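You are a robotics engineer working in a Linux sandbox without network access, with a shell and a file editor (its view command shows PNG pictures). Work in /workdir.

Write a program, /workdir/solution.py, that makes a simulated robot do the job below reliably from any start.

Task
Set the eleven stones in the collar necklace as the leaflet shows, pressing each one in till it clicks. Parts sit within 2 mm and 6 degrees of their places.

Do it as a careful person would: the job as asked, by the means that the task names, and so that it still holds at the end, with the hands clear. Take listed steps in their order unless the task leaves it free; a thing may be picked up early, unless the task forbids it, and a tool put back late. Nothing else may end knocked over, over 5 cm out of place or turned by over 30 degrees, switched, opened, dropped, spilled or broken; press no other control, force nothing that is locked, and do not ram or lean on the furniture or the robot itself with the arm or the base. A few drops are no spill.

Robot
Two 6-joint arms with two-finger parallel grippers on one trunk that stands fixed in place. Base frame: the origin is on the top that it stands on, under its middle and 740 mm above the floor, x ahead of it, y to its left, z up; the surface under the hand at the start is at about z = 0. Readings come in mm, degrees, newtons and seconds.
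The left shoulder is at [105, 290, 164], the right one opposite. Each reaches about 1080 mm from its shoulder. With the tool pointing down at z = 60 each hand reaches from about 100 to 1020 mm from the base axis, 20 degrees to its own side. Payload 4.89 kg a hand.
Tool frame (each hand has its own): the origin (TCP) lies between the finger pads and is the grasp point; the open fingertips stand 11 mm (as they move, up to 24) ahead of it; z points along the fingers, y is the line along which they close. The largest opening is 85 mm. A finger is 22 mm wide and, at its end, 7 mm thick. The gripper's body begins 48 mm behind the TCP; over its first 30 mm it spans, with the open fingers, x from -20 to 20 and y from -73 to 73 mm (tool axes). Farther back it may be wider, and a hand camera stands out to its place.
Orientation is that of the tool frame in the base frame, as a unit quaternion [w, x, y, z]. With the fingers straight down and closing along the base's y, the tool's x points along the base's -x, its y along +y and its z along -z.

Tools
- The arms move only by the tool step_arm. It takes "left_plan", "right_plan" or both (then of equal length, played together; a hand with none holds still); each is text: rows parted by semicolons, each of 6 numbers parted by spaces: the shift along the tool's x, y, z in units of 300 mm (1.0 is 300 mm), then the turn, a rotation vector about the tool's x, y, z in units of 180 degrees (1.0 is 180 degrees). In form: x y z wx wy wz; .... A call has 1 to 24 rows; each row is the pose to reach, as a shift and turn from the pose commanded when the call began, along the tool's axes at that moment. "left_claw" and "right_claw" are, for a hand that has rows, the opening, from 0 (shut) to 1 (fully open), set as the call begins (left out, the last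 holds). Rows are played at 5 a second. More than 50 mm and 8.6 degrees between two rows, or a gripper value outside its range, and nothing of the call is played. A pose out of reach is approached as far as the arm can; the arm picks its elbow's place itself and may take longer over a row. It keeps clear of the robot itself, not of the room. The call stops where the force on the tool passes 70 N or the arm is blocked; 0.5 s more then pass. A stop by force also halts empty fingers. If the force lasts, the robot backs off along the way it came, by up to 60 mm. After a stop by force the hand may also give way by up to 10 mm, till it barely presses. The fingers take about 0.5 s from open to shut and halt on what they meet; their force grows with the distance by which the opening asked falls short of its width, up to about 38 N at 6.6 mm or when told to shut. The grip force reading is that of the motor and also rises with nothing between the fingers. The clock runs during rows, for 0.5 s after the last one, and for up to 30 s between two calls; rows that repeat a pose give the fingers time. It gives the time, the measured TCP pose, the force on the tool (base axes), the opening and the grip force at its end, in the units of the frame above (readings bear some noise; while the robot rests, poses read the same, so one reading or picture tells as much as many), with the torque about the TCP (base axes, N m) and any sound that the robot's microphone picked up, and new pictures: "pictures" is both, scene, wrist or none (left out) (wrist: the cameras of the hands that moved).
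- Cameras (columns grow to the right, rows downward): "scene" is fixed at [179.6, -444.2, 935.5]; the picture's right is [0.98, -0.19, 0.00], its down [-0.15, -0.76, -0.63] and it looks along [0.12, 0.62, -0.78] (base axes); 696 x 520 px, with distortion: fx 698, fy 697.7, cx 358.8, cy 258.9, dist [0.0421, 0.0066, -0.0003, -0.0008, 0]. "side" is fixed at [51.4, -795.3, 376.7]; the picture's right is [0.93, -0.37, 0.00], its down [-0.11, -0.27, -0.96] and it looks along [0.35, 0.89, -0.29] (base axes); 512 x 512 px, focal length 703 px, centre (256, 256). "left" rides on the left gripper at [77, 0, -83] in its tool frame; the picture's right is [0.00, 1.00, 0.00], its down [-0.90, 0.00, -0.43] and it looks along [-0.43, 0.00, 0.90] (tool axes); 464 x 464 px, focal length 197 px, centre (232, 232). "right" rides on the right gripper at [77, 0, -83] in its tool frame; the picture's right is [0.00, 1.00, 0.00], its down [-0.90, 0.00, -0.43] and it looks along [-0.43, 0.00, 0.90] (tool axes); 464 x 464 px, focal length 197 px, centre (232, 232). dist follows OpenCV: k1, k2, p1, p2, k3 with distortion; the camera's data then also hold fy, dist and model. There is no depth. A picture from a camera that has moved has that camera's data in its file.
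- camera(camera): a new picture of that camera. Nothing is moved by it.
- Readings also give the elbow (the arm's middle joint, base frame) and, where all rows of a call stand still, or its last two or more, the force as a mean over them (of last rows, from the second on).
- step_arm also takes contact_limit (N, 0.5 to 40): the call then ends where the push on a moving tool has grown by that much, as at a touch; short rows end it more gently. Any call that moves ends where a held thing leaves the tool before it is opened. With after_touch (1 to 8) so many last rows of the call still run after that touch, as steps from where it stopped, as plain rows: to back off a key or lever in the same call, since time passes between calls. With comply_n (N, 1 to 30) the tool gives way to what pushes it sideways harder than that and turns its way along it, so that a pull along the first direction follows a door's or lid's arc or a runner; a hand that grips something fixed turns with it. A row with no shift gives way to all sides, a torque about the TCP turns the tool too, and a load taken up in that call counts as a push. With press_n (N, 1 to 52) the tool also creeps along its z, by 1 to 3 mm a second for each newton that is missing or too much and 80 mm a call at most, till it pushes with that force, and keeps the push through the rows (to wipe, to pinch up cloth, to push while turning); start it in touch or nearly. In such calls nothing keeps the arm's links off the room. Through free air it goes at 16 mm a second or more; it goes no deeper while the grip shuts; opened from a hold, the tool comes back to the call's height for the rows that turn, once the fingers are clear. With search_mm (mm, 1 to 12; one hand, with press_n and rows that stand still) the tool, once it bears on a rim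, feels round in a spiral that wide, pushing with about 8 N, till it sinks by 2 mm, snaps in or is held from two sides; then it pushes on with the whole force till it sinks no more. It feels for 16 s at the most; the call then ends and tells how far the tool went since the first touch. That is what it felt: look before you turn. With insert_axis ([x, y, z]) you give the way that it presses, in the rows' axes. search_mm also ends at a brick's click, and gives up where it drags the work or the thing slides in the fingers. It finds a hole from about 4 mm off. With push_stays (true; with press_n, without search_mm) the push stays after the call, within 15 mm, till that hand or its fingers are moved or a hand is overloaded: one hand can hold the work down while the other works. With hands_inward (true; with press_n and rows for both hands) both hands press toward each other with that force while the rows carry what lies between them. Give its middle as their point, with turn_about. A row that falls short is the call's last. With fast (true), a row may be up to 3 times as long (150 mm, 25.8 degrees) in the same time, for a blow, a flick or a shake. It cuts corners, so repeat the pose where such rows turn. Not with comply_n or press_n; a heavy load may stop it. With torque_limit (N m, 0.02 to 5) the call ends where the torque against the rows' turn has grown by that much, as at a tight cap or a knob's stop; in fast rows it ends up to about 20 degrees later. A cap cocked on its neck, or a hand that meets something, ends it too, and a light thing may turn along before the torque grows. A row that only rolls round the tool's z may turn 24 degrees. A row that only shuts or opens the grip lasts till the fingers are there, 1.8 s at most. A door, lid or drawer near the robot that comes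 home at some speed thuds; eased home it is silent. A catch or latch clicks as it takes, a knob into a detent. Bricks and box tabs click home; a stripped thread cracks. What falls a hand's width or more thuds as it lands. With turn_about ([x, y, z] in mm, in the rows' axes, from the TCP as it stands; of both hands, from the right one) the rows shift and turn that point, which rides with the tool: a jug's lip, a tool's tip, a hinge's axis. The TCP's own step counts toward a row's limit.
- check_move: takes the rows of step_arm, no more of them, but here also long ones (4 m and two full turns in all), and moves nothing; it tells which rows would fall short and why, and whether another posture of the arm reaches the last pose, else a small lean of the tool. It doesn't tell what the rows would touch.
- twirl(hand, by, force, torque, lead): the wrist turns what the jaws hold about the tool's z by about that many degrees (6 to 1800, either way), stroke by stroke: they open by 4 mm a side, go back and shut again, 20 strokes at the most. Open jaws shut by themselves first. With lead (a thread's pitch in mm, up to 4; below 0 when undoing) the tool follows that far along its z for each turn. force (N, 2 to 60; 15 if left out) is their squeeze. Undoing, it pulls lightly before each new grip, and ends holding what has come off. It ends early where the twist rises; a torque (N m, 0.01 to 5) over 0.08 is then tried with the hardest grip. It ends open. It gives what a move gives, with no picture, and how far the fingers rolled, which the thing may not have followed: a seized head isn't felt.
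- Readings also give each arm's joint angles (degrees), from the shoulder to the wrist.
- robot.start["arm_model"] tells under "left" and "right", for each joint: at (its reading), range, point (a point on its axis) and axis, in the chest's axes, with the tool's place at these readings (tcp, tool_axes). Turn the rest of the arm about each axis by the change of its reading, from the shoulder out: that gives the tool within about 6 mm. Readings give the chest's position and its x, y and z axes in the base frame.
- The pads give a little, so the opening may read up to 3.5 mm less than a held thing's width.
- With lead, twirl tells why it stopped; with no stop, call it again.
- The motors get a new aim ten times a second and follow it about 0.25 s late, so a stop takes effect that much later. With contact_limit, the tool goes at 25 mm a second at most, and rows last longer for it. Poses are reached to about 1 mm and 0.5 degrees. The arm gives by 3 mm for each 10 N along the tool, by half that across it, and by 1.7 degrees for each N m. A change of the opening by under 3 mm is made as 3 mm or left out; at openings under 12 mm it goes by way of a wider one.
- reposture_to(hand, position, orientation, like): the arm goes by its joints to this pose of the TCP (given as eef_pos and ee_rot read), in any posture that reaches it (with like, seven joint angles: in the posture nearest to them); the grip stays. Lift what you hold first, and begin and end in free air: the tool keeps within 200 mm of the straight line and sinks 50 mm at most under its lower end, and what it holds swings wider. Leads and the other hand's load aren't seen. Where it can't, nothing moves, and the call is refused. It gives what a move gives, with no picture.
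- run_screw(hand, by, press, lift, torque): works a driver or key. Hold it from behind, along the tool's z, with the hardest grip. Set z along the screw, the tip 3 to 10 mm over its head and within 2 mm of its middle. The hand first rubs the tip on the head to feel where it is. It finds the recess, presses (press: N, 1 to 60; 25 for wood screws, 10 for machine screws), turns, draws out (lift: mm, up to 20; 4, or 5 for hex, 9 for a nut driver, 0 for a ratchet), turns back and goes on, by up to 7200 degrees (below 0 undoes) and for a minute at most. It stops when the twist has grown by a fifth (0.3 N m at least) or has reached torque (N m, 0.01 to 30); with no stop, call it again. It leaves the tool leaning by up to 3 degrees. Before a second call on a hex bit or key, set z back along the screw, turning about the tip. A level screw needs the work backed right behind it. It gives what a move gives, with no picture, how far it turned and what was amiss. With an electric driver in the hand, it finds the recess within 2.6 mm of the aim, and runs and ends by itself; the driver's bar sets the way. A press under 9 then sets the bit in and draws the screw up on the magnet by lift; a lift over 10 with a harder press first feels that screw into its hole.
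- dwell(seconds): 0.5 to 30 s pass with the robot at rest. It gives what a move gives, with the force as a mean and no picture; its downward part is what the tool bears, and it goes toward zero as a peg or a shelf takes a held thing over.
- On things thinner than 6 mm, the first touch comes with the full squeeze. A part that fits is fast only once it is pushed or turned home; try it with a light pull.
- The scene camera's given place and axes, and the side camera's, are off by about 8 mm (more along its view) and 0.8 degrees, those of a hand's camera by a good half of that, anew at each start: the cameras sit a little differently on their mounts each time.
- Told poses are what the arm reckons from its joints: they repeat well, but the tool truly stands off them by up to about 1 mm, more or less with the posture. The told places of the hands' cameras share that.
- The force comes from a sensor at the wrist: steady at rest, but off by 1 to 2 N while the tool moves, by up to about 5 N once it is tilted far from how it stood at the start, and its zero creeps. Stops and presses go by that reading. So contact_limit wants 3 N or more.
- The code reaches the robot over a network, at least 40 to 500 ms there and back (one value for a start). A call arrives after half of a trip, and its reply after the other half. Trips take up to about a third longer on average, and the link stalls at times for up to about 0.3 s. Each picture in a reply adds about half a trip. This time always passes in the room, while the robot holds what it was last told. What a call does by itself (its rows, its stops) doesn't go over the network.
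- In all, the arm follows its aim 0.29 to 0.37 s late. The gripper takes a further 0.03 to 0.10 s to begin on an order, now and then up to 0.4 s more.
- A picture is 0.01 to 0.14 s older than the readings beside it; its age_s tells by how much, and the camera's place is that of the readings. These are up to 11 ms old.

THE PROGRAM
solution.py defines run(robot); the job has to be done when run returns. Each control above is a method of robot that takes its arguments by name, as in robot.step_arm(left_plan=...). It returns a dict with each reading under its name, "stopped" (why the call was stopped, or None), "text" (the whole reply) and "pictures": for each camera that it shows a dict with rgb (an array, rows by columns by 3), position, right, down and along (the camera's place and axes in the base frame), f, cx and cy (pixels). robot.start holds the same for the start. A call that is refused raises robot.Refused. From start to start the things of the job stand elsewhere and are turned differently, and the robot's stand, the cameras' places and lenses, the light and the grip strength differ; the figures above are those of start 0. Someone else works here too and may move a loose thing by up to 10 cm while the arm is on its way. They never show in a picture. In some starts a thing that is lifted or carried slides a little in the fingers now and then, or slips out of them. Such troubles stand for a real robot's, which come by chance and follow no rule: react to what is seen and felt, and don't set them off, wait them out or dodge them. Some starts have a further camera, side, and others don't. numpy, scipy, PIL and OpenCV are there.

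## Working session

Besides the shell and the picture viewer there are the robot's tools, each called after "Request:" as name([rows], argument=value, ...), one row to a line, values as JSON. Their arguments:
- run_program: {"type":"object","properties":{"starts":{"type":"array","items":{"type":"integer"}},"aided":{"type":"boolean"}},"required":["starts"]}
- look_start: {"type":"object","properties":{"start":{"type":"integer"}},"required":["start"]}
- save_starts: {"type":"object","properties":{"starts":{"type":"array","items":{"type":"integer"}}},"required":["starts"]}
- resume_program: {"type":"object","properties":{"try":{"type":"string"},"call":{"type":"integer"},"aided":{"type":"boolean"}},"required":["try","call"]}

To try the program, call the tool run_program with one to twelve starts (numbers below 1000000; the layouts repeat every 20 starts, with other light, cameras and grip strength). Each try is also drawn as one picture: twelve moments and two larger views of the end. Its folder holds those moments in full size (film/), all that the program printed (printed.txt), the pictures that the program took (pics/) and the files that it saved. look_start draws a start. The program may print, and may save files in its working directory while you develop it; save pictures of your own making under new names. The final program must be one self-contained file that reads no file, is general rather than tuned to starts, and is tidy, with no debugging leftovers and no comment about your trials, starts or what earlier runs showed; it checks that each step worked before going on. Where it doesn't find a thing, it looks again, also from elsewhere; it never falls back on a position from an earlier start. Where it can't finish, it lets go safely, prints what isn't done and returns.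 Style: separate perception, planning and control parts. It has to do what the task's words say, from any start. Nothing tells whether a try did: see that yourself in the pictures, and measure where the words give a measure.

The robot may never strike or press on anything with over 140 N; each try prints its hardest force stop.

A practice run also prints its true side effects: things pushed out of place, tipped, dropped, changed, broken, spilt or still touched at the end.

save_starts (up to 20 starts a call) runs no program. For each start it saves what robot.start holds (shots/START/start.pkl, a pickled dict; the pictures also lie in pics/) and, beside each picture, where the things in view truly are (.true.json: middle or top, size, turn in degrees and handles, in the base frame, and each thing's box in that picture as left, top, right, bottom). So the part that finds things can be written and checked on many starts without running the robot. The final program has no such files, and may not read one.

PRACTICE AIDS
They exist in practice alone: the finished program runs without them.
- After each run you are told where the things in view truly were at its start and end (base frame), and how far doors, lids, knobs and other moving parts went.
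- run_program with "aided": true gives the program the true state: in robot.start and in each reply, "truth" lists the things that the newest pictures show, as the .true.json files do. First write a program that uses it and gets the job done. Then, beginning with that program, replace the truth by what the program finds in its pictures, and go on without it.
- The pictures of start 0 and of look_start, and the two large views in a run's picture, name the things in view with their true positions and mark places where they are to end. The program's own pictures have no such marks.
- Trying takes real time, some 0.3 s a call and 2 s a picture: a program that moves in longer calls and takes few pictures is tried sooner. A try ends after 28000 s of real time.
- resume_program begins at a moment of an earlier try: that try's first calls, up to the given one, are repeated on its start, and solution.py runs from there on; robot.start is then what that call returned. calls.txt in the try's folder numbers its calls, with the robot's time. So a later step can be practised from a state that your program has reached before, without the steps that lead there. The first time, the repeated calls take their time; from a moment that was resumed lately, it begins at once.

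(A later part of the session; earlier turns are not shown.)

```bash
cd /workdir && cat src/00_head.py src/10_views.py src/12_stones.py
```

```text
"""Set the eleven stones in the collar necklace, in the order of its leaflet.

Perception  finds the board, leaflet, collar and stones with the hand cameras,
            which it first calibrates on the holes of the board's two rests.
Planning    chooses views, grasps, regrasps and routes that keep clear of all that.
Control     carries them out, and checks each step by force, width, sound and sight.

Lengths are in mm, angles in degrees and forces in N, all in the robot's base frame.
"""
from dataclasses import dataclass, field, replace
from functools import partial
from itertools import product

import cv2
import numpy as np
from scipy import ndimage, optimize
from scipy.spatial.transform import Rotation

# ======================================================================================
# The kit and the robot
# ======================================================================================


@dataclass(frozen=True)
class Colour:
    hue: float
    least: float  # saturation
    greatest: float
    leeway: float = 0.0  # of the hue, either way


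@dataclass(frozen=True)
class Kind:
    """A sort of stone: a gem in a round gold cup, with a stud under the cup."""
    name: str
    radius: float
    bearing: float  # of its seats round the collar, either way from the middle one
    colour: Colour  # of its gem; None is white

    @property
    def gem_radius(self):
        return self.radius - 1.0

    @property
    def gem_height(self):
        return 0.35 * self.radius + 1.3

    @property
    def bearings(self):
        return (self.bearing, -self.bearing) if self.bearing else (0.0,)

    def height(self, tilt):
        """How high its middle lies when it touches level ground at this tilt."""
        sin, cos = np.sin(np.radians(tilt)), np.cos(np.radians(tilt))
        return max(self.radius * sin + CUP_HALF * abs(cos), STUD_RADIUS * sin + (CUP_HALF + STUD_LENGTH) * cos,
                   np.hypot(self.gem_radius * sin, self.gem_height * cos) - CUP_HALF * cos)


# In the order of the leaflet's steps: from the middle of the collar to its ends.
KINDS = (
    Kind("carnelian", 14.0, 0.0, Colour(2, 0.42, 0.8)),
    Kind("turquoise", 12.0, 26.0, Colour(180, 0.42, 0.8)),
    Kind("moonstone", 11.0, 49.5, None),
    Kind("lapis", 10.0, 71.6, Colour(229, 0.38, 0.75)),
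    Kind("amber", 9.0, 92.1, Colour(29, 0.47, 0.8)),
    Kind("jade", 8.0, 111.1, Colour(131, 0.26, 0.6, leeway=16)),
)
SEATS = tuple((kind, bearing) for kind in KINDS for bearing in kind.bearings)
CUP_HALF = 4.2  # a stone's place is the middle of its cup
STUD_LENGTH, STUD_RADIUS = 4.0, 2.4

# Places on the setting board are given from its middle.
BOARD_HALF, BOARD_TOP = (120.0, 255.0), 12.0
REST_MIDDLES, REST_HALF, REST_TOP = ((-12.0, 187.5), (-12.0, -187.5)), (84.0, 53.0), 19.0
REST_HOLES = np.array([(x, y, REST_TOP) for y in (-215, -160, 160, 215) for x in (-70, -12, 46)])
PINS = ((-45, 0), (-64, 59), (-64, -59), (31, 89.5), (31, -89.5), (61, 47), (61, -47), (74, 60), (74, -60))
PIN_RADIUS, PIN_TOP = 2.4, 19.0
COLLAR_MIDDLE, COLLAR_RADIUS, COLLAR_END = (12.0, 0.0, 0.0), 78.1, 155.4
PLATE_HALF_WIDTHS = ((0, 110, 132, 158), (17.5, 10.8, 6.5, 4.3))  # by bearing
PLATE_TOP, SEAT_TOP, SEAT_BRIM, HOLE_RADIUS = 14.5, 18.2, 0.75, 3.4
LEAFLET_HALF, LEAFLET_LENGTH, LEAFLET_LEAN = 210.0, 297.0, 27.0

SIDE = {"left": 1, "right": -1}
FULL_OPENING = 85.0
PAD_HALF, PAD_THICKNESS = 11.0, 7.0
ARM_GIVE = 0.37  # mm for each N along the tool
CAMERA_PLACE = np.array([77.0, 0.0, -83.0])
CAMERA_AXES = Rotation.from_matrix([[0, -0.9019, -0.4319], [1, 0, 0], [0, -0.4319, 0.9019]]).as_matrix()
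UP = np.array([0.0, 0.0, 1.0])
TOOL_DOWN = np.diag([-1.0, 1.0, -1.0])


def fingertip(opening):
    """How far the fingertips stand ahead of the TCP at this opening."""
    return np.sqrt(57.15 ** 2 - (opening / 2 - 5.8) ** 2) - 32.8


# ======================================================================================
# Geometry
# ======================================================================================


def unit(v):
    return v / np.maximum(np.linalg.norm(v, axis=-1, keepdims=True), 1e-9)


def dot(a, b):
    return np.sum(a * b, axis=-1)


def angle_between(a, b):
    return np.degrees(np.arccos(np.clip(dot(unit(a), unit(b)), -1, 1)))


def turn(axis, degrees):
    """Rotation matrices about unit axes; both arguments may be batches."""
    vector = np.asarray(axis, float) * np.radians(degrees)[..., None]
    return Rotation.from_rotvec(vector.reshape(-1, 3)).as_matrix().reshape(vector.shape + (3,))


def swing(a, b):
    """The smallest rotations that take the directions a to the directions b."""
    return turn(unit(np.cross(a, b)), angle_between(a, b))


def apply(rotation, v):
    return np.einsum("...ij,...j->...i", rotation, v)


def transposed(rotation):
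    return np.swapaxes(rotation, -1, -2)


def rotation_size(rotation):
    return np.degrees(np.arccos(np.clip((np.einsum("...ii->...", rotation) - 1) / 2, -1, 1)))


def heading(degrees):
    a = np.radians(degrees)
    return np.stack([np.cos(a), np.sin(a), np.zeros_like(a)], axis=-1)


def tool_turned(yaw, pitch=0.0):
    """The tool pointing down, pitched about its closing line and then yawed."""
    return turn(UP, yaw) @ turn([0, 1, 0], pitch) @ TOOL_DOWN


@dataclass
class Pose:
    """A place and an orientation, or a batch of them."""
    p: np.ndarray
    R: np.ndarray

    def __getitem__(self, index):
        return Pose(self.p[index], self.R[index])

    def shifted(self, by):
        return Pose(self.p + by, self.R)

    def to_base(self, local):
        return self.p + apply(self.R, np.asarray(local, float))

    def to_local(self, point):
        return apply(transposed(self.R), point - self.p)

    @staticmethod
    def flat(x, y, yaw, z=0.0):
        return Pose(np.array([x, y, z], float), turn(UP, yaw))

    @staticmethod
    def batch(poses):
        return Pose(np.array([q.p for q in poses]), np.array([q.R for q in poses]))

    @property
    def yaw(self):
        return np.degrees(np.arctan2(self.R[1, 0], self.R[0, 0]))


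def at_height(xy, z):
    xy = np.asarray(xy, float)
    return np.concatenate([xy[..., :2], np.broadcast_to(z, xy.shape[:-1])[..., None]], axis=-1)


@dataclass(eq=False)
class Stone:
    kind: Kind
    centre: np.ndarray
    axis: np.ndarray  # from the stud to the gem
    score: float = 0.0  # how far the pictures bear it out, up to 1
    seat: float = None  # the bearing of the seat that it has clicked into
    gauged: bool = False  # whether the fingers have measured its size

    @property
    def is_set(self):
        return self.seat is not None

    @property
    def tilt(self):
        return float(angle_between(self.axis, UP))


def on_collar(bearing, z, radius=COLLAR_RADIUS):
    """A point in the collar's own frame."""
    return at_height(-heading(-np.asarray(bearing, float)) * np.asarray(radius)[..., None], z)


@dataclass
class Scene:
    """What is known of the things on the table."""
    board: Pose = None
    collar: Pose = None  # the middle of its circle
    leaflet: Pose = None  # the middle of its lower edge, with z up along the sheet
    stones: list = field(default_factory=list)

    @property
    def loose(self):
        return [stone for stone in self.stones if not stone.is_set]

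    def others(self, stone):
        return [other for other in self.stones if other is not stone]

    def free_seats(self, kind):
        return [bearing for bearing in kind.bearings if all(stone.seat != bearing for stone in self.stones)]

    def seated(self, bearing):
        """Where the middle of a stone lies when it is home in this seat."""
        return self.collar.to_base(on_collar(bearing, SEAT_TOP + CUP_HALF))

    def place_board(self, pose):
        self.board = pose
        self.place_collar(Pose(pose.to_base(COLLAR_MIDDLE), pose.R))

    def place_collar(self, pose):
        self.collar = pose
        for stone in self.stones:
            if stone.is_set:
                stone.centre, stone.axis = self.seated(stone.seat), UP


@dataclass(frozen=True)
class Hold:
    """How a stone lies between the pads, which press on the side of its cup."""
    kind: Kind
    angle: float  # of its axis about the closing line; at 0 the gem faces the palm
    aside: float  # of its middle, along the tool's x
    depth: float  # of its middle, behind the fingertips
    skew: float = 0.0  # of its axis toward a pad; with any, the pads only pinch what stands out most

    @property
    def width(self):
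        return self.kind.height(90 - self.skew) + self.kind.height(90 + self.skew)

    @property
    def centre(self):
        return np.array([self.aside, 0.0, fingertip(self.width) - self.depth])

    @property
    def axis(self):
        return -(turn([0, 1, 0], self.angle) @ turn([1, 0, 0], self.skew))[:, 2]

    @property
    def purchase(self):
        """The length of the cup's side that the pads surely cover."""
        line = self.centre + np.linspace(-CUP_HALF, CUP_HALF, 43)[:, None] * self.axis
        beyond = np.column_stack([np.abs(line[:, 0]) - PAD_HALF, line[:, 2] - fingertip(self.width)]) + 3.5
        return 2 * CUP_HALF * np.mean(np.linalg.norm(np.maximum(beyond, 0), axis=1) < 3.0)

    def tool_poses(self, centres, axes, closings):
        """Tool poses that hold a stone so, for batches of its place, its unskewed axis and the closing line."""
        axes, closings = np.broadcast_arrays(axes, closings)
        R = np.stack([np.cross(axes, closings), closings, -axes], axis=-1) @ turn([0, 1, 0], -self.angle)
        return Pose(centres - apply(R, self.centre), R)


# ======================================================================================
# Perception: pictures, the board and the cameras
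# ======================================================================================

NEAREST_SEEN = 15.0


def sample(image, pixels):
    """The image's values at a batch of pixel places; 0 outside it."""
    flat = pixels.reshape(-1, 2).astype(np.float32)
    padded = np.resize(flat, (-(-len(flat) // 1024), 1024, 2))
    values = cv2.remap(image, padded, None, cv2.INTER_LINEAR)
    return values.reshape(-1, *image.shape[2:])[:len(flat)].reshape(pixels.shape[:-1] + image.shape[2:])


def grid(xs, ys, z):
    return at_height(np.stack(np.meshgrid(xs, ys, indexing="ij"), axis=-1), z)


class Pinhole:
    """A camera: its pose, its focal length and the pixel on its axis."""

    def __init__(self, camera, f, centre):
        self.camera, self.f, self.centre = camera, f, centre

    def project(self, points):
        local = (points - self.camera.p) @ self.camera.R
        return self.centre + self.f * local[..., :2] / np.maximum(local[..., 2:], 1.0)

    def paint(self, image, points, value, wider=0):
        """Fills the outline of a convex body in an image."""
        points = points.reshape(-1, 3)
        ahead = (points - self.camera.p) @ self.camera.R[:, 2] - NEAREST_SEEN
        front, back = ahead > 0, ahead <= 0
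        if not front.any():
            return
        share = ahead[front, None] / (ahead[front, None] - ahead[back])
        cuts = points[front, None] + share[..., None] * (points[back] - points[front, None])
        points = np.vstack([points[front], cuts.reshape(-1, 3)])
        hull = cv2.convexHull(np.round(self.project(points) * 8).astype(np.int32))
        cv2.fillConvexPoly(image, hull, value, shift=3)
        if wider:
            cv2.polylines(image, [hull], True, value, 2 * wider, shift=3)


class View(Pinhole):
    """A picture of a hand's camera, with the place that it was taken from."""

    def __init__(self, picture, tcp, opening, mount):
        super().__init__(None, picture["f"], np.array([picture["cx"], picture["cy"]]) - 0.5)
        told = Rotation.from_matrix(np.column_stack([picture["right"], picture["down"], picture["along"]]))
        self.tool = Pose(np.array(tcp, float), told.as_matrix() @ CAMERA_AXES.T)
        self.rgb, self.opening = picture["rgb"].astype(np.float32), opening
        self.gains = self.labels = self.seen = None
        self.set_mount(mount)

    def set_mount(self, mount):
        """The mount is the camera's pose in the tool's frame."""
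        self.camera = Pose(self.tool.to_base(mount.p), self.tool.R @ mount.R)

    def unhidden(self, wider=4):
        """1 where the picture shows the scene, 0 where it shows the hand."""
        mask = np.zeros(self.rgb.shape[:2], np.float32)
        mask[2:int(0.78 * len(mask)), 2:-2] = 1
        tip, inner = fingertip(self.opening), self.opening / 2
        pad = list(product((-PAD_HALF, PAD_HALF), (inner, inner + 14), (tip, tip - 40)))
        links = list(product((-18, 18), (inner - 3, inner + 20), [tip - 34])) + list(product((-20, 20), (8, 75), [-62]))
        for side, part in product((1, -1), (pad, links)):
            self.paint(mask, self.tool.to_base(np.array(part) * (1, side, 1)), 0, wider)
        return mask


def warmth(rgb):
    """How much redder than blue a colour is, from -1 to 1."""
    return (rgb[..., 0] - rgb[..., 2]) / (rgb[..., 0] + rgb[..., 2] + 20)


def find_board(views):
    """The board's pose to within some mm: two bright wooden rests with dark felt round them."""
    step = 4.0
    xs, ys = np.arange(0, 720, step), np.arange(-620, 620, step)
    total = np.zeros((2, len(xs), len(ys)), np.float32)
    for view in views:
        pixels = view.project(grid(xs, ys, REST_TOP))
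        seen, rgb = sample(view.unhidden(20), pixels), sample(view.rgb, pixels)
        total += seen * np.stack([4 * warmth(rgb) + np.log(rgb[..., 0] + 10), np.ones_like(seen)])
    woodiness = np.where(total[1] > 0.5, total[0] / np.maximum(total[1], 0.5), total[0].sum() / total[1].sum())
    around = grid(np.arange(-220, 221, step), np.arange(-300, 301, step), REST_TOP)
    best = (-1.0, None)
    for yaw in np.arange(-30.0, 30.1, 2.0):
        local = around @ turn(UP, yaw)
        off_rest = np.minimum(*(np.max(np.abs(local[..., :2] - m) - REST_HALF, axis=-1) for m in REST_MIDDLES))
        pattern = (off_rest < 0).astype(np.float32)
        match = cv2.matchTemplate(woodiness.astype(np.float32), pattern, cv2.TM_CCOEFF_NORMED,
                                  mask=(off_rest < 14).astype(np.float32))
        i, j = np.unravel_index(np.nanargmax(np.where(np.isfinite(match), match, -1)), match.shape)
        if match[i, j] > best[0]:
            best = (match[i, j], Pose.flat(xs[i] + 220, ys[j] + 300, yaw))
    return best[1] if best[0] > 0.5 else None


def find_hole(view, seen, guess, window):
    """The pixel at which a rest's hole appears, near where it should be, or None."""
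    step = 0.4
    offsets = np.arange(-window - 9, window + 9, step)
    places = guess + grid(offsets, offsets, 0.0)
    pixels = view.project(places)
    red = sample(view.rgb[..., 0], pixels)
    darkness = 1 - cv2.GaussianBlur(red, (0, 0), 1.5 / step) / (cv2.GaussianBlur(red, (0, 0), 5 / step) + 1)
    darkness *= ndimage.minimum_filter(sample(seen, pixels), 40, mode="constant") > 0.9
< truncated lines 385-525 >
...((along - np.clip(along, colour.least, colour.greatest)) / 0.05) ** 2 / 2
    aside = aside - clipped * np.clip(aside, 0, 0.3 * np.abs(along))  # overexposure turns warm hues yellow
    washed = (aside / 0.06) ** 2 / 2 + ((along - np.clip(along, 0, colour.greatest)) / 0.08) ** 2 / 2
    return np.minimum(np.minimum(misfit, washed + np.where(clipped, 0.0, 2.2 if glossy else 6.0)), 6.0)


def white_balance(views, scene):
    """The gains that give the felt its true tint in one camera's views."""
    felt = np.concatenate([view.rgb[(backdrop(view, scene) == FELT) & (view.unhidden() > 0)] for view in views])
    return np.float32(FELT_TINT / np.median(felt / (felt[:, 1:2] + 0.1), axis=0))


def prepared(view, scene, gains):
    """The view, with what is needed to find stones and the collar in it."""
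    view.gains, view.labels = gains, backdrop(view, scene)
    view.seen = view.unhidden(2) * (view.labels != PRINT)
    return view


def weigh_pixels(rgb, gains, labels, ground):
    """For gold and for each gem, how far each pixel speaks for it (1) or for the backdrop (-1).

    The look of table, felt and wood is learnt from the pixels marked as ground.
    """
    clipped, rgb = rgb.max(axis=-1) > 247, rgb * gains
    red, green, blue = np.moveaxis(rgb / (rgb.max(axis=-1, keepdims=True) + 10), -1, 0)
    chroma, level = red - (green + blue) / 2 + np.complex64(0.866j) * (green - blue), np.log(rgb[..., 1] + 10)
    grey, gold = colour_misfit(chroma, clipped, GREY_COLOUR, False), colour_misfit(chroma, clipped, GOLD_COLOUR, True)
    options = {TABLE: grey, FELT: grey, WOOD: colour_misfit(chroma, clipped, WOOD_COLOUR, False),
               PLATE: gold, SILVER: np.minimum(grey, gold + 1), PAPER: grey}
    background, dull = np.full_like(level, 4.0), np.zeros_like(level)
    for label, misfit in options.items():
        here, known = labels == label, (labels == label) & ground
        if label in (TABLE, FELT, WOOD) and known.sum() > 150:
            own = np.median(chroma[known].real) + 1j * np.median(chroma[known].imag)
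            misfit = np.minimum(misfit, (np.abs(chroma - own) / 0.05) ** 2 / 2)
        if label in (TABLE, FELT) and known.sum() > 150:
            usual, high = np.percentile(level[known], (50, 92))
            misfit = misfit + 3 * np.clip((level - high - 0.08) / 0.15, 0, 1)
            dull[here] = np.clip((usual + 0.3 - level[here]) / 0.15, 0, 1)
        near = cv2.dilate(here.astype(np.uint8), np.ones((5, 5))) > 0
        background = np.where(near, np.minimum(background, misfit), background)
    misfits = {kind.name: colour_misfit(chroma, clipped, kind.colour, True) if kind.colour
               else grey + 1.4 * dull * ~clipped for kind in KINDS}
    return {name: np.clip((background - misfit) / 2, -1, 1) for name, misfit in {**misfits, "gold": gold}.items()}


def edge_tensor(rgb):
    """Per pixel, the products of the colour gradient's two parts: xx, xy and yy."""
    smooth = cv2.GaussianBlur(np.log(rgb + 25), (0, 0), 0.7)
    gx, gy = (cv2.Sobel(smooth, cv2.CV_32F, *order) / 8 for order in ((1, 0), (0, 1)))
    return np.stack([(a * b).mean(axis=-1) for a, b in ((gx, gx), (gx, gy), (gy, gy))], axis=-1)


def sharpness(tensor, pixels, along):
    """How clear an edge (0 to 1) runs through these pixels in these unit directions."""
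    t, x, y = sample(tensor, pixels), along[..., 0], along[..., 1]
    slope = np.sqrt(np.maximum(t[..., 0] * y * y - 2 * t[..., 1] * x * y + t[..., 2] * x * x, 0))
    return slope / (slope + 0.12)


class Patch(Pinhole):
    """The evidence round one place, as if the camera looked straight at it.

    Sums over a region are taken along its outline, through a field whose divergence is the evidence.
    """
    SIZE, STEP = 128, 0.5

    def __init__(self, view, place, others):
        sight = place - view.camera.p
        camera = Pose(view.camera.p, swing(view.camera.R[:, 2], unit(sight)) @ view.camera.R)
        super().__init__(camera, np.linalg.norm(sight) / self.STEP, np.full(2, self.SIZE / 2))
        offsets = np.arange(self.SIZE) - self.SIZE / 2
        rays = np.swapaxes(grid(offsets, offsets, self.f), 0, 1)
        pixels = view.project(camera.to_base(rays * self.STEP))
        self.seen = np.floor(sample(view.seen, pixels) + 0.01)
        self.rgb = sample(view.rgb, pixels)
        labels = cv2.remap(view.labels, pixels.astype(np.float32), None, cv2.INTER_NEAREST)
        for stone in others:
            if np.linalg.norm(stone.centre - camera.p) > np.linalg.norm(sight) + 20:
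                self.paint(labels, stone_hull(stone), PLATE)
            else:
                self.paint(self.seen, stone_hull(stone), 0, 1)
        ground = (self.seen > 0) & (np.hypot(rays[..., 0], rays[..., 1]) * self.STEP > 17)
        self.evidence = {**weigh_pixels(self.rgb, view.gains, labels, ground), "area": 1.0}
        self.edges = edge_tensor(self.rgb) * self.seen[..., None]
        self.fields = {}

    def field(self, name):
        if name not in self.fields:
            values = self.seen * self.evidence[name]
            kx, ky = np.meshgrid(np.fft.rfftfreq(self.SIZE), np.fft.fftfreq(self.SIZE))
            square = kx ** 2 + ky ** 2
            spectrum = np.fft.rfft2(values) * np.exp(-14 * square) / (2j * np.pi * np.maximum(square, 1e-9))
            ramps = np.meshgrid(*[(np.arange(self.SIZE) - self.SIZE / 2) * values.mean() / 2] * 2)
            parts = [np.fft.irfft2(spectrum * k) + ramp for k, ramp in zip((kx, ky), ramps)]
            self.fields[name] = np.stack(parts, axis=-1).astype(np.float32)
        return self.fields[name]

    def sum(self, field, outline, edge_weight=0.0):
        """The evidence within outlines that run clockwise, in square mm, and that of edges along them."""
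        outline = np.clip(outline, 1, self.SIZE - 2)
        ahead = np.roll(outline, -1, axis=-2)
        edge, middle = (ahead - outline) * self.STEP, (ahead + outline) / 2
        flow = sample(field, middle) * self.STEP
        total = flow[..., 0] * edge[..., 1] - flow[..., 1] * edge[..., 0]
        if np.any(edge_weight):
            length = np.hypot(edge[..., 0], edge[..., 1]) + 1e-6
            total += edge_weight * length * (sharpness(self.edges, middle, edge / length[..., None]) - 0.25)
        return total.sum(axis=-1)

    def outlines(self, kind, centres, axes):
        """For a batch of stones: the outline of the whole, and that of the gem as far as it shows."""
        toward = unit(self.camera.p - centres)
        cos = dot(axes, toward)[:, None]
        across = unit(np.cross(axes, toward) + 1e-6 * self.camera.R[:, 0])
        upward, sin = np.cross(toward, across), np.sqrt(1 - np.minimum(cos ** 2, 1))
        far = np.cross(axes, across) * np.where(cos > 0, 1, -1)
        radius, gem, height = kind.radius, kind.gem_radius, kind.gem_height
        crown = (gem ** 2 * np.abs(cos) * far + height ** 2 * sin * axes) / np.hypot(gem * cos, height * sin)
        angles = np.linspace(0, np.pi, 15)[:, None]

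        def arc(level, width, bulge):
            middle = centres + level * axes
            return middle[:, None] - width * np.cos(angles) * across[:, None] + np.sin(angles) * bulge[:, None]

        rim, dome = arc(CUP_HALF, radius, radius * far), arc(CUP_HALF, gem, crown)
        foot, brim = arc(-CUP_HALF, radius, -radius * far), arc(CUP_HALF, gem, -gem * far)
        top = np.where(dot(dome - rim, upward[:, None])[..., None] > 0.35 * (radius - gem), dome, rim)
        sides = (rim[:, [0, -1]] + foot[:, [0, -1]]) / 2
        whole = np.concatenate([sides[:, :1], top, sides[:, 1:], foot[:, ::-1]], axis=1)
        shown = np.where(cos[..., None] > 0, np.concatenate([dome, brim[:, ::-1]], axis=1),
                         np.concatenate([top, rim[:, ::-1]], axis=1))
        return self.project(whole), self.project(shown), cos

    def score(self, kind, centres, axes, edge_weight):
        whole, gem, facing = self.outlines(kind, centres, axes)
        brim = (facing > 0) * (np.arange(gem.shape[1]) >= gem.shape[1] // 2)
        stud = self.project(centres - (CUP_HALF + 2.5) * axes)[:, None] + STUD_RADIUS / self.STEP * ROUND[::2, :2]
        return (self.sum(self.field("gold"), whole, edge_weight)
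                + self.sum(self.field(kind.name) - self.field("gold"), gem, edge_weight * brim)
                - np.clip(-4 * facing[:, 0] - 1.6, 0, 1.5) * self.sum(self.field("gold"), stud))

    def support(self, stone):
        """How far colours and outline bear a stone out, from about -1 to 1, and how much of it shows, in square mm."""
        place = (stone.kind, stone.centre[None], stone.axis[None])
        outline = self.outlines(*place)[0][0]
        area = max(self.sum(self.field("area"), outline), 0.0)
        edge = np.roll(outline, -1, axis=0) - outline
        middle, along = outline + edge / 2, unit(edge)
        across = along[:, ::-1] * (1, -1)
        sharp = np.max([sharpness(self.edges, middle + d * across, along) for d in range(-2, 3)], axis=0)
        length = np.linalg.norm(edge, axis=1) * sample(self.seen, middle)
        colours, edges = self.score(*place, 0.0)[0] / max(area, 60.0), (sharp - 0.3) @ length / max(length.sum(), 40.0)
        return 0.7 * colours + 1.5 * edges, area


def anneal(score, population, spread, rounds):
    """The best row near a population of rows, by breeding the best ones with a shrinking spread."""
    random = np.random.default_rng(0)
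    values = score(population)
    for share in np.geomspace(1, 0.06, rounds):
        best = np.argsort(-values)[:20]
        parents = population[best][np.minimum(random.geometric(0.14, 160), len(best)) - 1]
        children = parents + share * spread * random.standard_normal(parents.shape)
        population, values = np.vstack([population[best], children]), np.concatenate([values[best], score(children)])
    best = np.argsort(-values)[:8]
    return population[best].mean(axis=0), values[best].mean()


def fit_stone(views, place, kinds, others):
    """The stone near a place that best explains the views, or None if fewer than two show the place."""
    patches = [Patch(view, place, others) for view in views]
    patches = [patch for patch in patches if patch.seen[44:84, 44:84].mean() > 0.3]
    if len(patches) < 2:
        return None
    random = np.random.default_rng(0)
    axes = np.vstack([random.standard_normal((450, 3)), 0.2 * random.standard_normal((150, 3)) + UP,
                      0.1 * random.standard_normal((80, 3)) - UP])
    guesses = np.hstack([place + random.standard_normal(axes.shape) * (3.0, 3.0, 2.5), unit(axes)])

    def scorer(kind, edge_weight):
        def score(rows):
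            astray = np.maximum(np.linalg.norm(rows[:, :3] - place, axis=1) - 10, 0)
            centres, axes = rows[:, :3], unit(rows[:, 3:])
            return sum(patch.score(kind, centres, axes, edge_weight) - 60 * astray for patch in patches)
        return score

    spread = np.array([1.8] * 3 + [0.2] * 3)
    first = {kind: scorer(kind, 0.0)(guesses) for kind in kinds}
    lead = max(values.max() for values in first.values())
    fits = [(kind, *anneal(scorer(kind, 2.0), guesses[np.argsort(-values)[:30]], spread, 16))
            for kind, values in first.items() if values.max() >= lead - 0.35 * abs(lead)]
    kind, row, _ = max(fits, key=lambda fit: fit[2])
    stone = Stone(kind, row[:3], unit(row[3:]))
    supports, areas = np.transpose([patch.support(stone) for patch in patches])
    stone.score = supports @ areas / max(areas.sum(), 300.0)
    return stone


def confirmation(view, stone, others):
    """How far one view bears a stone out, from -1 to 1; 0 where it doesn't show the place."""
    return Patch(view, stone.centre, others).support(stone)[0]


def ground_height(scene, places):
    """The height of the table, the felt or a rest under these places."""
    local = scene.board.to_local(at_height(places, 0.0))[..., :2]
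    on_rest = np.any([np.all(np.abs(local - middle) < REST_HALF, axis=-1) for middle in REST_MIDDLES], axis=0)
    return np.where(on_rest, REST_TOP, np.where(np.all(np.abs(local) < BOARD_HALF, axis=-1), BOARD_TOP, 0.0))


def may_lie_there(scene, stone):
    """Whether a stone rests on something, and not inside the leaflet or the robot's post."""
    over = stone.centre[2] - stone.kind.height(stone.tilt)
    on_sheet = scene.leaflet.to_local(stone.centre)
    in_leaflet = on_sheet[0] > -5 and abs(on_sheet[1]) < LEAFLET_HALF
    return -4 < over < 34 and not in_leaflet and np.hypot(*stone.centre[:2]) > 70


def views_of(views, place, count):
    """The nearest views that show a place."""
    showing = [view for view in views if sample(view.seen, view.project(place + 7 * ROUND)).mean() > 0.7]
    return sorted(showing, key=lambda view: np.linalg.norm(view.camera.p - place))[:count]


def find_stones(views, scene, known):
    """The stones that these views show besides the known ones, the clearest first; faint ones if some are missing."""
    def is_new(place):
        return all(np.linalg.norm(place - other.centre) > other.kind.radius + 3 for other in known + found)

    step = 2.0
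    places = scene.board.to_base(grid(np.arange(-330, 290, step), np.arange(-450, 450, step), 0.0))
    places = at_height(places, ground_height(scene, places) + CUP_HALF + STUD_LENGTH + 3)
    total, count = np.zeros((2, *places.shape[:2]), np.float32)
    for view in views:
        seen = view.seen.copy()
        for stone in known:
            view.paint(seen, stone_hull(stone), 0, 1)
        evidence = np.maximum.reduce(list(weigh_pixels(view.rgb, view.gains, view.labels, seen > 0).values()))
        pixels = view.project(places)
        weight = sample(seen, pixels) * (np.linalg.norm(places - view.camera.p, axis=-1) < 380)
        total += weight * sample(np.maximum(evidence, 0), pixels)
        count += weight
    likely = cv2.GaussianBlur(total / np.maximum(count, 2), (0, 0), 4 / step)
    peaks = np.argwhere((likely == ndimage.maximum_filter(likely, 9)) & (likely > 0.2))
    found, faint = [], []
    for peak in sorted(map(tuple, peaks), key=lambda peak: -likely[peak])[:30]:
        place = places[peak] - 3 * UP
        stone = is_new(place) and fit_stone(views_of(views, place, 4), place, KINDS, known + found)
        if stone and stone.score > 0.12 and may_lie_there(scene, stone):
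            (found if stone.score > 0.25 else faint).append(stone)
    for stone in sorted(faint, key=lambda stone: -stone.score):
        if len(known + found) < len(SEATS) and is_new(stone.centre):
            found.append(stone)
    return sorted(found, key=lambda stone: -stone.score)


def settled(scene, stone):
    """The stone as it must stand, if it was found nearly upright on level ground."""
    height = ground_height(scene, stone.centre) + CUP_HALF + STUD_LENGTH
    if stone.tilt > 7 or abs(stone.centre[2] - height) > 1.8:
        return stone
    return replace(stone, axis=UP, centre=at_height(stone.centre, np.clip(stone.centre[2], height - 0.8, height + 0.8)))
```

```bash
cd /workdir && sed -n 108,191p src/10_views.py; sed -n 1,62p src/12_stones.py; cat src/14_collar.py
```

```text
    places = guess + grid(offsets, offsets, 0.0)
    pixels = view.project(places)
    red = sample(view.rgb[..., 0], pixels)
    darkness = 1 - cv2.GaussianBlur(red, (0, 0), 1.5 / step) / (cv2.GaussianBlur(red, (0, 0), 5 / step) + 1)
    darkness *= ndimage.minimum_filter(sample(seen, pixels), 40, mode="constant") > 0.9
    peaks = np.argwhere((darkness == ndimage.maximum_filter(darkness, 15)) & (darkness > 0.1))
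    for peak in sorted(map(tuple, peaks), key=lambda peak: -darkness[peak])[:6]:
        distance = np.linalg.norm(places - places[peak], axis=-1)
        ring = red[(distance > 5.5) & (distance < 8)]
        wood = np.median(ring)
        if ring.min() > 0.72 * wood and ring.max() < 1.3 * wood and red[distance < 2.5].mean() < 0.8 * wood:
            weight = np.clip((0.88 * wood - red) / (0.25 * wood), 0, 1) * (distance < 5.2)
            return view.project(np.tensordot(weight, places, 2) / weight.sum())
    return None


def calibrate(views, board):
    """A camera's mount and the board's pose, from the rests' holes in the camera's views; or None."""
    spread = np.array([6.0] * 3 + [0.01] * 3 + [30.0, 30.0, 5.0, 1.0])

    def model(q):
        mount = Pose(CAMERA_PLACE + q[:3], CAMERA_AXES @ Rotation.from_rotvec(q[3:6]).as_matrix())
        for view in views:
            view.set_mount(mount)
        return mount, Pose.flat(board.p[0] + q[6], board.p[1] + q[7], board.yaw + q[8], q[9])

    def misses(q):
        holes = model(q)[1].to_base(REST_HOLES)
        return np.concatenate([view.project(holes[i]) - pixel for view, i, pixel in found] + [0.2 * q / spread])

    q = np.zeros(10)
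    for window, margin, scale in ((20, 20, 2.0), (5, 4, 0.25)):
        holes, found = model(q)[1].to_base(REST_HOLES), []
        for view in views:
            seen = view.unhidden(margin)
            for i in np.flatnonzero(np.linalg.norm(holes - view.camera.p, axis=1) < 330):
                pixel = find_hole(view, seen, holes[i], window)
                if pixel is not None:
                    found.append((view, i, pixel))
        if len(found) < 16:
            return None
        for loss in ("soft_l1", "cauchy"):
            q = optimize.least_squares(misses, q, x_scale=spread, loss=loss, f_scale=scale).x
    return model(q) if np.median(np.abs(misses(q)[:-10])) < 0.5 else None


def edge_strength(view, seen, starts, ends, count):
    """How sharply the picture changes across straight lines, at points along them."""
    share = np.linspace(0.03, 0.97, count)[:, None]
    points = starts[..., None, :] + share * (ends - starts)[..., None, :]
    pixels = view.project(points)
    along = unit(view.project(points + 0.01 * (ends - starts)[..., None, :]) - pixels)
    across = 1.5 * along[..., ::-1] * (1, -1)
    brightness = cv2.GaussianBlur(np.log(view.rgb.mean(axis=-1) + 10), (0, 0), 0.8)
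    step = sample(brightness, pixels + across) - sample(brightness, pixels - across)
    return np.clip(step, -0.15, 0.15) * (sample(seen, pixels) > 0.99)


def find_leaflet(views, board):
    """The pose of the leaflet, which leans back behind the board, from the edges of its sheet."""
    masks = [view.unhidden(6) for view in views]

    def poses(table):
        R = turn(UP, board.yaw + table[:, 2]) @ turn([0, 1, 0], LEAFLET_LEAN)
        return Pose(board.to_base(at_height(table[:, :2], 0.0)), R)

    def fit(table, edges):
        sheet, score = poses(table), 0.0
        for (a, b), (view, seen) in product(edges, zip(views, masks)):
            steps = edge_strength(view, seen, sheet.to_base(a), sheet.to_base(b), 24)
            score += np.abs(steps.reshape(len(table), 3, 8).sum(axis=2)).sum(axis=1)
        return score

    corners = [(0, y, z) for y, z in ((-LEAFLET_HALF, LEAFLET_LENGTH), (-LEAFLET_HALF, 0),
                                      (LEAFLET_HALF, 0), (LEAFLET_HALF, LEAFLET_LENGTH))]
    edges = list(zip(corners, corners[1:]))
    feet = np.array(list(product(np.arange(BOARD_HALF[0] + 4, 260, 1.5), [0.0], np.arange(-12, 12.1, 0.4))))
    score = fit(feet, edges[1:2]).reshape(-1, 61)
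    peaks = np.flatnonzero(score == ndimage.maximum_filter(score, 5))
    feet = feet[peaks[np.argsort(-score.ravel()[peaks])[:8]]]
    slide = np.arange(-200, 200, 2.0)
    table = np.concatenate([np.column_stack([x - slide * np.tan(np.radians(yaw)), slide, yaw + 0 * slide])
                            for x, _, yaw in feet])
    return poses(table)[np.argmax(fit(table, edges))]


# ======================================================================================
# Perception: the stones
# ======================================================================================

TABLE, FELT, WOOD, PLATE, SILVER, PAPER, PRINT = range(7)
GOLD_COLOUR, WOOD_COLOUR, GREY_COLOUR = Colour(43, 0.35, 0.65), Colour(34, 0.17, 0.38), Colour(35, -0.2, 0.12)
FELT_TINT = np.array([0.955, 1.0, 1.1])
ROUND = heading(np.arange(0, 360, 22.5))


def block(middle, half, low, high):
    return np.array([(middle[0] + x * half[0], middle[1] + y * half[1], z)
                     for x, y, z in product((-1, 1), (-1, 1), (low, high))])


def drum(place, radius, low, high):
    return np.concatenate([at_height(place[:2] + radius * ROUND[:, :2], z) for z in (low, high)])


def stone_hull(stone):
    rings = ((-CUP_HALF - STUD_LENGTH, STUD_RADIUS), (-CUP_HALF, stone.kind.radius), (CUP_HALF + 1, stone.kind.radius),
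             (CUP_HALF + stone.kind.gem_height, 0.55 * stone.kind.radius))
    frame = Pose(stone.centre, swing(UP, unit(stone.axis + 1e-4)))
    return frame.to_base(np.concatenate([at_height(radius * ROUND, z) for z, radius in rings]))


def backdrop(view, scene):
    """What each pixel would show if there were no stones."""
    labels = np.full(view.rgb.shape[:2], TABLE, np.uint8)
    bands = [(PAPER, -3, 20)] + [(PRINT, z, z + 40) for z in np.arange(20, LEAFLET_LENGTH, 40)]
    for (label, low, high), y in product(bands, np.arange(-0.875, 1, 0.25) * LEAFLET_HALF):
        view.paint(labels, scene.leaflet.to_base(block((0, y), (0, LEAFLET_HALF / 8 + 8), low, high)), label)
    strips = [(0, y) for y in np.arange(-0.9, 1, 0.2) * BOARD_HALF[1]]
    for strip in strips:
        view.paint(labels, scene.board.to_base(block(strip, (BOARD_HALF[0], BOARD_HALF[1] / 10), 0, BOARD_TOP)), WOOD)
    for x, y in strips:
        inside = block((x, y * 0.988), (BOARD_HALF[0] - 3, BOARD_HALF[1] / 10), BOARD_TOP, BOARD_TOP)
        view.paint(labels, scene.board.to_base(inside), FELT)
    for middle in REST_MIDDLES:
        view.paint(labels, scene.board.to_base(block(middle, REST_HALF, BOARD_TOP, REST_TOP)), WOOD)
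    bearings = np.linspace(-COLLAR_END - 4, COLLAR_END + 4, 33)
    half = np.interp(np.abs(bearings), *PLATE_HALF_WIDTHS)
    plate = np.stack([on_collar(bearings, z, COLLAR_RADIUS + side * half)
                      for side, z in product((-1, 1), (BOARD_TOP, PLATE_TOP + 1))], axis=1)
    for piece in zip(plate, plate[1:]):
        view.paint(labels, scene.collar.to_base(piece), PLATE)
    for kind, bearing in SEATS:
        seat = drum(on_collar(bearing, 0), kind.radius + SEAT_BRIM, PLATE_TOP, SEAT_TOP)
        view.paint(labels, scene.collar.to_base(seat), SILVER)
    for pin in PINS:
        view.paint(labels, scene.board.to_base(drum(np.array(pin), PIN_RADIUS, BOARD_TOP, PIN_TOP)), SILVER)
    return labels


def colour_misfit(chroma, clipped, colour, glossy):
    """How unlikely each pixel is on a surface of this colour; gloss and glare wash a colour out."""
    turned = chroma * np.complex64(np.exp(-1j * np.radians(colour.hue)))
    along, slack = turned.real, np.abs(turned.real) * float(np.tan(np.radians(colour.leeway)))
    aside = turned.imag - np.clip(turned.imag, -slack, slack)
    misfit = (aside / 0.045) ** 2 / 2 + ((along - np.clip(along, colour.least, colour.greatest)) / 0.05) ** 2 / 2


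# ======================================================================================
# Perception: the collar
# ======================================================================================


def circle(middle, radius, count):
    """Rows of a point on a level circle and the circle's direction there."""
    angles = np.arange(count) * 360 / count
    return np.hstack([middle + radius * heading(angles), heading(angles + 90)])


def shown_edges(view, scene):
    """Rows of a point and a direction, in the collar's frame, on those of its edges and its gems' that show."""
    def unhidden(edges, stones):
        seen = view.seen.copy()
        for stone in stones:
            view.paint(seen, stone_hull(stone), 0, 3)
        pixels = view.project(scene.collar.to_base(edges[:, :3]))
        return edges[sample(cv2.erode(seen, np.ones((7, 7))), pixels) > 0.99]

    parts = [circle(on_collar(bearing, SEAT_TOP), radius, count) for kind, bearing in SEATS
             for radius, count in ((kind.radius + SEAT_BRIM, 28), (HOLE_RADIUS, 14))]
    bearings = np.arange(-150, 151, 5.0)
    for side in (-1, 1):
        rim, ahead = (on_collar(b, PLATE_TOP, COLLAR_RADIUS + side * np.interp(np.abs(b), *PLATE_HALF_WIDTHS))
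                      for b in (bearings, bearings + 1))
        parts.append(np.hstack([rim, unit(ahead - rim)]))
    shown = [unhidden(np.vstack(parts), scene.stones)]
    for stone in scene.stones:
        if stone.is_set:
            brim = circle(on_collar(stone.seat, SEAT_TOP + 2 * CUP_HALF), stone.kind.gem_radius, 20)
            toward = unit(scene.collar.to_local(view.camera.p) - brim[:, :3])
            shown.append(unhidden(brim[dot(np.cross(brim[:, 3:], UP), toward) > -0.3], scene.loose))
    return np.vstack(shown)


def find_collar(views, scene):
    """The collar's pose near where it last was, or None."""
    last, looks = scene.collar, []
    for view in views:
        points, directions = np.hsplit(shown_edges(view, scene), 2)
        if len(points) > 40:
            places = last.to_base(points)
            along = unit(view.project(last.to_base(points + 0.1 * directions)) - view.project(places))
            weight = np.linalg.norm(places - view.camera.p, axis=1) ** -2.0
            looks.append((view, edge_tensor(view.rgb), points, along, weight))
    if not looks:
        return None

    def score(rows):
        R, total = turn(UP, last.yaw + rows[:, 3]), 0.0
        for view, tensor, local, along, weight in looks:
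            places = last.p + rows[:, None, :3] + local @ transposed(R)
            total += sharpness(tensor, view.project(places), along) @ weight
        return total / sum(look[-1].sum() for look in looks)

    spread = np.array([1.2, 1.2, 0.5, 1.2])
    guesses = np.vstack([np.zeros(4), spread * np.random.default_rng(0).standard_normal((600, 4))])
    row, value = anneal(score, guesses, spread / 2, 10)
    return Pose.flat(*(last.p[:2] + row[:2]), last.yaw + row[3]) if value > 0.36 else None


def is_empty(views, scene, seat):
    """Whether the hole of a seat shows in any of these views."""
    hole = scene.collar.to_base(on_collar(seat, SEAT_TOP))
    return any(find_hole(view, view.seen, hole, 2.5) is not None for view in views_of(views, hole, 3))
```

```bash
cd /workdir && cat src/20_planning.py
```

```text
# ======================================================================================
# Planning: room to move
# ======================================================================================

WORK_AREA_HALF, WORK_AREA_BACK = 470.0, 345.0  # from the board's middle; beyond may stand anything
ROW_SHIFT, ROW_TURN = 46.0, 8.2


def box_distance(points, low, high):
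    q = np.maximum(np.asarray(low) - points, points - np.asarray(high))
    return np.linalg.norm(np.maximum(q, 0), axis=-1) + np.minimum(q.max(axis=-1), 0)


def edge_distance(sideways, lengthways):
    """The distance from a solid, given how far a point is outside two of its bounds."""
    outside = np.hypot(np.maximum(sideways, 0), np.maximum(lengthways, 0))
    return outside + np.minimum(np.maximum(sideways, lengthways), 0)


def stone_distance(points, stone):
    offset = points - stone.centre
    along = offset @ stone.axis
    across = np.sqrt(np.maximum(dot(offset, offset) - along ** 2, 0))
    body = edge_distance(across - stone.kind.radius,
                         np.maximum(along - CUP_HALF - stone.kind.gem_height, -CUP_HALF - along))
    stud = edge_distance(across - STUD_RADIUS, np.abs(along) - CUP_HALF - STUD_LENGTH)
    return np.minimum(body, stud)


def segment_distance(points, a, b):
    share = np.clip(dot(points - a, b - a) / dot(b - a, b - a), 0, 1)
    return np.linalg.norm(points - a - share[..., None] * (b - a), axis=-1)


def leaflet_distance(scene, points):
    return box_distance(scene.leaflet.to_local(points), (-4, -LEAFLET_HALF - 5, -50),
                        (200, LEAFLET_HALF + 5, LEAFLET_LENGTH + 5))


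def board_distance(scene, points):
    """The distance of points from the table and from the board with its rests, pins and collar."""
    local, z = scene.board.to_local(points), points[..., 2]
    sizes = [z, box_distance(local, (-BOARD_HALF[0], -BOARD_HALF[1], -50), (*BOARD_HALF, BOARD_TOP))]
    for middle in REST_MIDDLES:
        sizes.append(box_distance(local, (*np.subtract(middle, REST_HALF), 0), (*np.add(middle, REST_HALF), REST_TOP)))
    distance = np.minimum.reduce(sizes)

    near = (z < 45) & (np.hypot(local[..., 0] - COLLAR_MIDDLE[0], local[..., 1]) < 125)
    local, z, ring = local[near], z[near], scene.collar.to_local(points[near])
    bearing = np.degrees(np.arctan2(np.abs(ring[:, 1]), -ring[:, 0]))
    off_plate = np.abs(np.hypot(ring[:, 0], ring[:, 1]) - COLLAR_RADIUS) - np.interp(bearing, *PLATE_HALF_WIDTHS)
    sizes = [distance[near], edge_distance(off_plate, z - PLATE_TOP)]
    posts = [(local, pin, PIN_RADIUS, PIN_TOP) for pin in PINS]
    posts += [(ring, on_collar(b, 0), kind.radius + SEAT_BRIM, SEAT_TOP) for kind, b in SEATS]
    posts += [(ring, on_collar(b, 0), 4.0, 20.0) for b in (COLLAR_END, -COLLAR_END)]
    for frame, place, radius, top in posts:
        sizes.append(edge_distance(np.hypot(frame[:, 0] - place[0], frame[:, 1] - place[1]) - radius, z - top))
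    distance[near] = np.minimum.reduce(sizes)
    return distance


def scene_distance(scene, points, without=None):
    """The distance of points from all that is known, and from the bounds of the work area."""
    distance = np.minimum(board_distance(scene, points), leaflet_distance(scene, points))
    local = scene.board.to_local(points)
    aside = np.abs(local[..., 1]) - WORK_AREA_HALF
    distance = np.minimum.reduce([distance, edge_distance(-aside, local[..., 2] - 190), 145 - aside,
                                  WORK_AREA_BACK - local[..., 0]])
    low = points[..., 2] < 110
    if low.any():
        nearby = points[low]
        sizes = [stone_distance(nearby, stone) - (0.0 if stone.is_set else 0.7)
                 for stone in scene.stones if stone is not without
                 and box_distance(stone.centre, nearby.min(axis=0), nearby.max(axis=0)) < 70]
        distance[low] = np.minimum.reduce([distance[low]] + sizes)
    return distance


def hand_spheres(opening):
    """Rows of x, y, z and radius that cover the hand, in the tool's frame."""
    tip, inner = fingertip(opening), opening / 2
    finger = [(x, inner + y, tip - z, 0) for x in np.linspace(-PAD_HALF, PAD_HALF, 7)
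              for y in (0, PAD_THICKNESS) for z in (0, 5, 11)]
    finger += [(x, inner + 13, tip - z, 0) for x in (-8, 0, 8) for z in (6.5, 14)]
    finger += [(x, inner + 8, tip - 26, 9) for x in (-5, 5)]
    finger += [(x, inner + y, tip - 50, 15) for x in (-7, 7) for y in (0, 18)]
    finger += [(0, 52, -65, 25), (0, 20, -70, 28)]
    finger = np.array(finger, float)
    body = [(0, 0, z, 46) for z in (-110, -145, -180)] + [(86, 0, -99, 27), (58, 0, -112, 24)]
    body += [(-42, y, z, 20) for y in (-12, 12) for z in (-92, -112)]
    return np.vstack([finger, finger * (1, -1, 1, 1), body])


@dataclass
class Posture:
    """Where an arm's joints lie, for a tool pose or a batch of them."""
    bend: np.ndarray
    roll: np.ndarray
    base: np.ndarray
    shoulder: np.ndarray
    elbow: np.ndarray
    forearm_start: np.ndarray
    forearm_end: np.ndarray
    wrist_bend: np.ndarray
    wrist: np.ndarray


def posture(hand, pose):
    """Inverse kinematics of the arm with its elbow up."""
    mirror = np.array([1.0, -SIDE[hand], 1.0])
    axes = mirror[:, None] * pose.R * mirror
    base = np.array([60.0, -420.0, 164.0])
    wrist = pose.p * mirror - 242.0 * axes[..., 2] - base
    radial = np.sqrt(np.maximum(wrist[..., 0] ** 2 + wrist[..., 1] ** 2 - 133.0 ** 2, 1.0))
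    swivel = np.degrees(np.arctan2(wrist[..., 1], wrist[..., 0]) - np.arctan2(133.0, radial))
    out, across = heading(swivel), heading(swivel + 90)
    link = unit(np.cross(axes[..., 2], across))
    wrist_bend = wrist - 100.0 * link
    r, h = dot(wrist_bend, out), wrist_bend[..., 2]
    bend = np.arccos(np.clip((r * r + h * h - 425.0 ** 2 - 392.0 ** 2) / (2 * 425.0 * 392.0), -1, 1))
    lean = np.arctan2(r, h) - np.arctan2(392.0 * np.sin(bend), 425.0 + 392.0 * np.cos(bend))
    elbow = 425.0 * (np.sin(lean)[..., None] * out + np.cos(lean)[..., None] * UP)
    roll = np.degrees(np.arctan2(dot(link, axes[..., 1]), -dot(link, axes[..., 0])))
    joints = (0 * out, 138.0 * across, elbow + 70.0 * across, elbow + 7.0 * across,
              wrist_bend - 126.0 * across, wrist_bend, wrist)
    return Posture(np.degrees(bend), roll, *((joint + base) * mirror for joint in joints))


class Space:
    """Tells which poses one arm can take, with the other arm standing as it does.

    Its whim gives random extra costs of a given shape, so that a choice which failed isn't made over and over.
    """

    def __init__(self, scene, hand, other_pose, whim=np.zeros):
        self.scene, self.hand, self.whim = scene, hand, whim
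        other = posture("left" if hand == "right" else "right", other_pose)
        self.other_links = ((other.base, other.shoulder), (other.shoulder, other.elbow),
                            (other.forearm_start, other.forearm_end), (other.wrist_bend, other.wrist),
                            (other.wrist, other_pose.p))

    def reach(self, poses):
        """The arm's margin to its joints' limits, to the robot itself and to the room; below 0 is out."""
        arm = posture(self.hand, poses)
        shaft = np.stack([poses.to_base((0, 0, z)) for z in (-60, -150, -242)])
        camera = poses.to_base((86, 0, -99))
        joints = np.stack([arm.wrist, arm.wrist_bend, arm.forearm_end, arm.forearm_start,
                           (arm.forearm_end + arm.forearm_start) / 2])
        margins = [4 * (156 - arm.bend), 4 * (arm.bend - 20), 4 * (168 - np.abs(arm.roll)),
                   segment_distance(arm.wrist_bend, arm.base, arm.shoulder) - 160,
                   segment_distance(shaft, arm.base, arm.shoulder).min(axis=0) - 168,
                   segment_distance(shaft, arm.shoulder, arm.elbow).min(axis=0) - 168,
                   segment_distance(camera, arm.base, arm.shoulder) - 115,
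                   np.hypot(shaft[..., 0], shaft[..., 1]).min(axis=0) - 115,
                   np.hypot(joints[..., 0], joints[..., 1]).min(axis=0) - 110,
                   np.hypot(camera[..., 0], camera[..., 1]) - 100,
                   scene_distance(self.scene, joints).min(axis=0) - 75]
        for a, b in self.other_links:
            margins.append(segment_distance(np.concatenate([shaft, joints]), a, b).min(axis=0) - 165)
            margins.append(segment_distance(camera, a, b) - 120)
        return np.minimum.reduce(margins)

    def clearance(self, poses, opening, without=None):
        """The hand's least distance from the scene, for a batch of poses."""
        spheres = hand_spheres(opening)
        points = poses.p[:, None] + spheres[:, :3] @ transposed(poses.R)
        return (scene_distance(self.scene, points, without) - spheres[:, 3]).min(axis=1)

    def travel_time(self, start, goals):
        roll = np.abs(posture(self.hand, goals).roll - posture(self.hand, start).roll)
        turning = np.hypot(roll, angle_between(goals.R[..., 2], start.R[..., 2]))
        return np.maximum(np.linalg.norm(goals.p - start.p, axis=-1) / ROW_SHIFT, turning / ROW_TURN) / 5

    def glide(self, first, last):
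        """Rows straight from one stop to the next; a stop is a place, the tool's z and the last joint's roll."""
        def poses(shares):
            stops = first + shares[:, None] * (last - first)
            unrolled = Pose(stops[:, :3], swing(-UP, unit(stops[:, 3:6])) @ TOOL_DOWN)
            missing = SIDE[self.hand] * (posture(self.hand, unrolled).roll - stops[:, 6])
            return Pose(unrolled.p, unrolled.R @ turn(UP, missing))

        shares = np.linspace(0, 1, 61)
        path = poses(shares)
        steps = np.maximum(np.linalg.norm(np.diff(path.p, axis=0), axis=1) / ROW_SHIFT,
                           rotation_size(transposed(path.R[:-1]) @ path.R[1:]) / ROW_TURN)
        done = np.concatenate([[0.0], np.cumsum(steps + 1e-6)])
        count = int(np.ceil(done[-1]))
        rows = poses(np.interp(np.linspace(0, done[-1], count + 1)[1:], done, shares))
        return [rows[i] for i in range(count)]

    def route(self, start, goal, opening, without=None, margin=14.0):
        """Rows from one free pose to another, or None."""
        ends = Pose.batch([start, goal])
        margin = min(margin, self.clearance(ends, opening, without).min() - 1.0)
        least_reach = min(0.0, self.reach(ends).min()) - 2.0
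        first, last = end_stops = np.column_stack([ends.p, ends.R[..., 2], posture(self.hand, ends).roll])
        ways = [[]]
        for pull, height, upright in product((0.0, 0.35, 0.7, 1.0), (70, 110, 160, 230), (False, True)):
            over = end_stops.copy()
            over[:, :3] = at_height(ends.p + pull * (self.scene.board.p - ends.p), np.maximum(ends.p[:, 2], height))
            over[:, 3:6] = -UP if upright else over[:, 3:6]
            ways.append(list(over))
        for way in ways:
            stops = [first] + way + [last]
            legs = [(a, b) for a, b in zip(stops, stops[1:]) if b is last or not np.allclose(a, b)]
            rows = [row for leg in legs for row in self.glide(*leg)]
            path = Pose.batch([start] + rows)
            between = [Pose(path.p[:-1] + s * np.diff(path.p, axis=0), path.R[1:]) for s in (0.33, 0.67, 1.0)]
            if self.reach(path).min() >= least_reach and all(
                    self.clearance(poses, opening, without).min() >= margin for poses in between):
                return rows
        return None


# ======================================================================================
# Planning: where to look from
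# ======================================================================================


def view_poses(target, yaws, pitches, distances, spots):
    """Tool poses that show the target at given spots of the picture, with their distances."""
    table = np.array([(*rest, *spot) for *rest, spot in product(yaws, pitches, distances, spots)], float)
    R = tool_turned(table[:, 0], table[:, 1])
    sight = unit(np.column_stack([table[:, 3:], np.ones(len(table))])) @ CAMERA_AXES.T
    return Pose(target - apply(R, CAMERA_PLACE + table[:, 2:3] * sight), R), table[:, 2]


def best_view(space, start, poses, cost, target):
    """The rows to the cheapest of these poses that is free and has the target in sight, or None."""
    cameras = poses.to_base(CAMERA_PLACE)
    sight = cameras + np.linspace(0, 0.9, 8)[:, None, None] * (target - cameras)
    usable = (space.reach(poses) > 0) & (leaflet_distance(space.scene, sight).min(axis=0) > 2)
    order = [i for i in np.argsort(cost) if usable[i]]
    for first in range(0, len(order), 40):
        some = np.array(order[first:first + 40])
        for i in some[space.clearance(poses[some], FULL_OPENING) > 16][:4]:
            rows = space.route(start, poses[i], FULL_OPENING)
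            if rows:
                return rows
    return None


def plan_survey_view(space, start, target, yaw, pitch, distance):
    """Rows to a view as near as may be to the one asked for."""
    poses, distances = view_poses(target, yaw + np.arange(-60, 61, 20), pitch + np.arange(-20, 31, 10),
                                  distance + np.array([0, 35, 70]), [(0, -0.2)])
    cost = rotation_size(transposed(tool_turned(yaw, pitch)) @ poses.R) / 20 + distances / 40
    return best_view(space, start, poses, cost, target)


def plan_close_view(space, start, target, earlier):
    """Rows to a close view of a stone, from another side than the earlier camera places."""
    poses, distances = view_poses(target, np.arange(-180, 180, 20), (-25, -12, 0, 15, 30), (105, 125, 150, 190),
                                  [(-0.6, -0.3), (0.6, -0.3), (0, -0.1), (0, -0.6)])
    sides = poses.to_base(CAMERA_PLACE) - target
    cost = distances / 25 + space.travel_time(start, poses) + np.abs(angle_between(sides, UP) - 42) / 15
    for place in earlier:
        cost += np.maximum(60 - angle_between(sides, place - target), 0) / 8
    return best_view(space, start, poses, cost, target)
```

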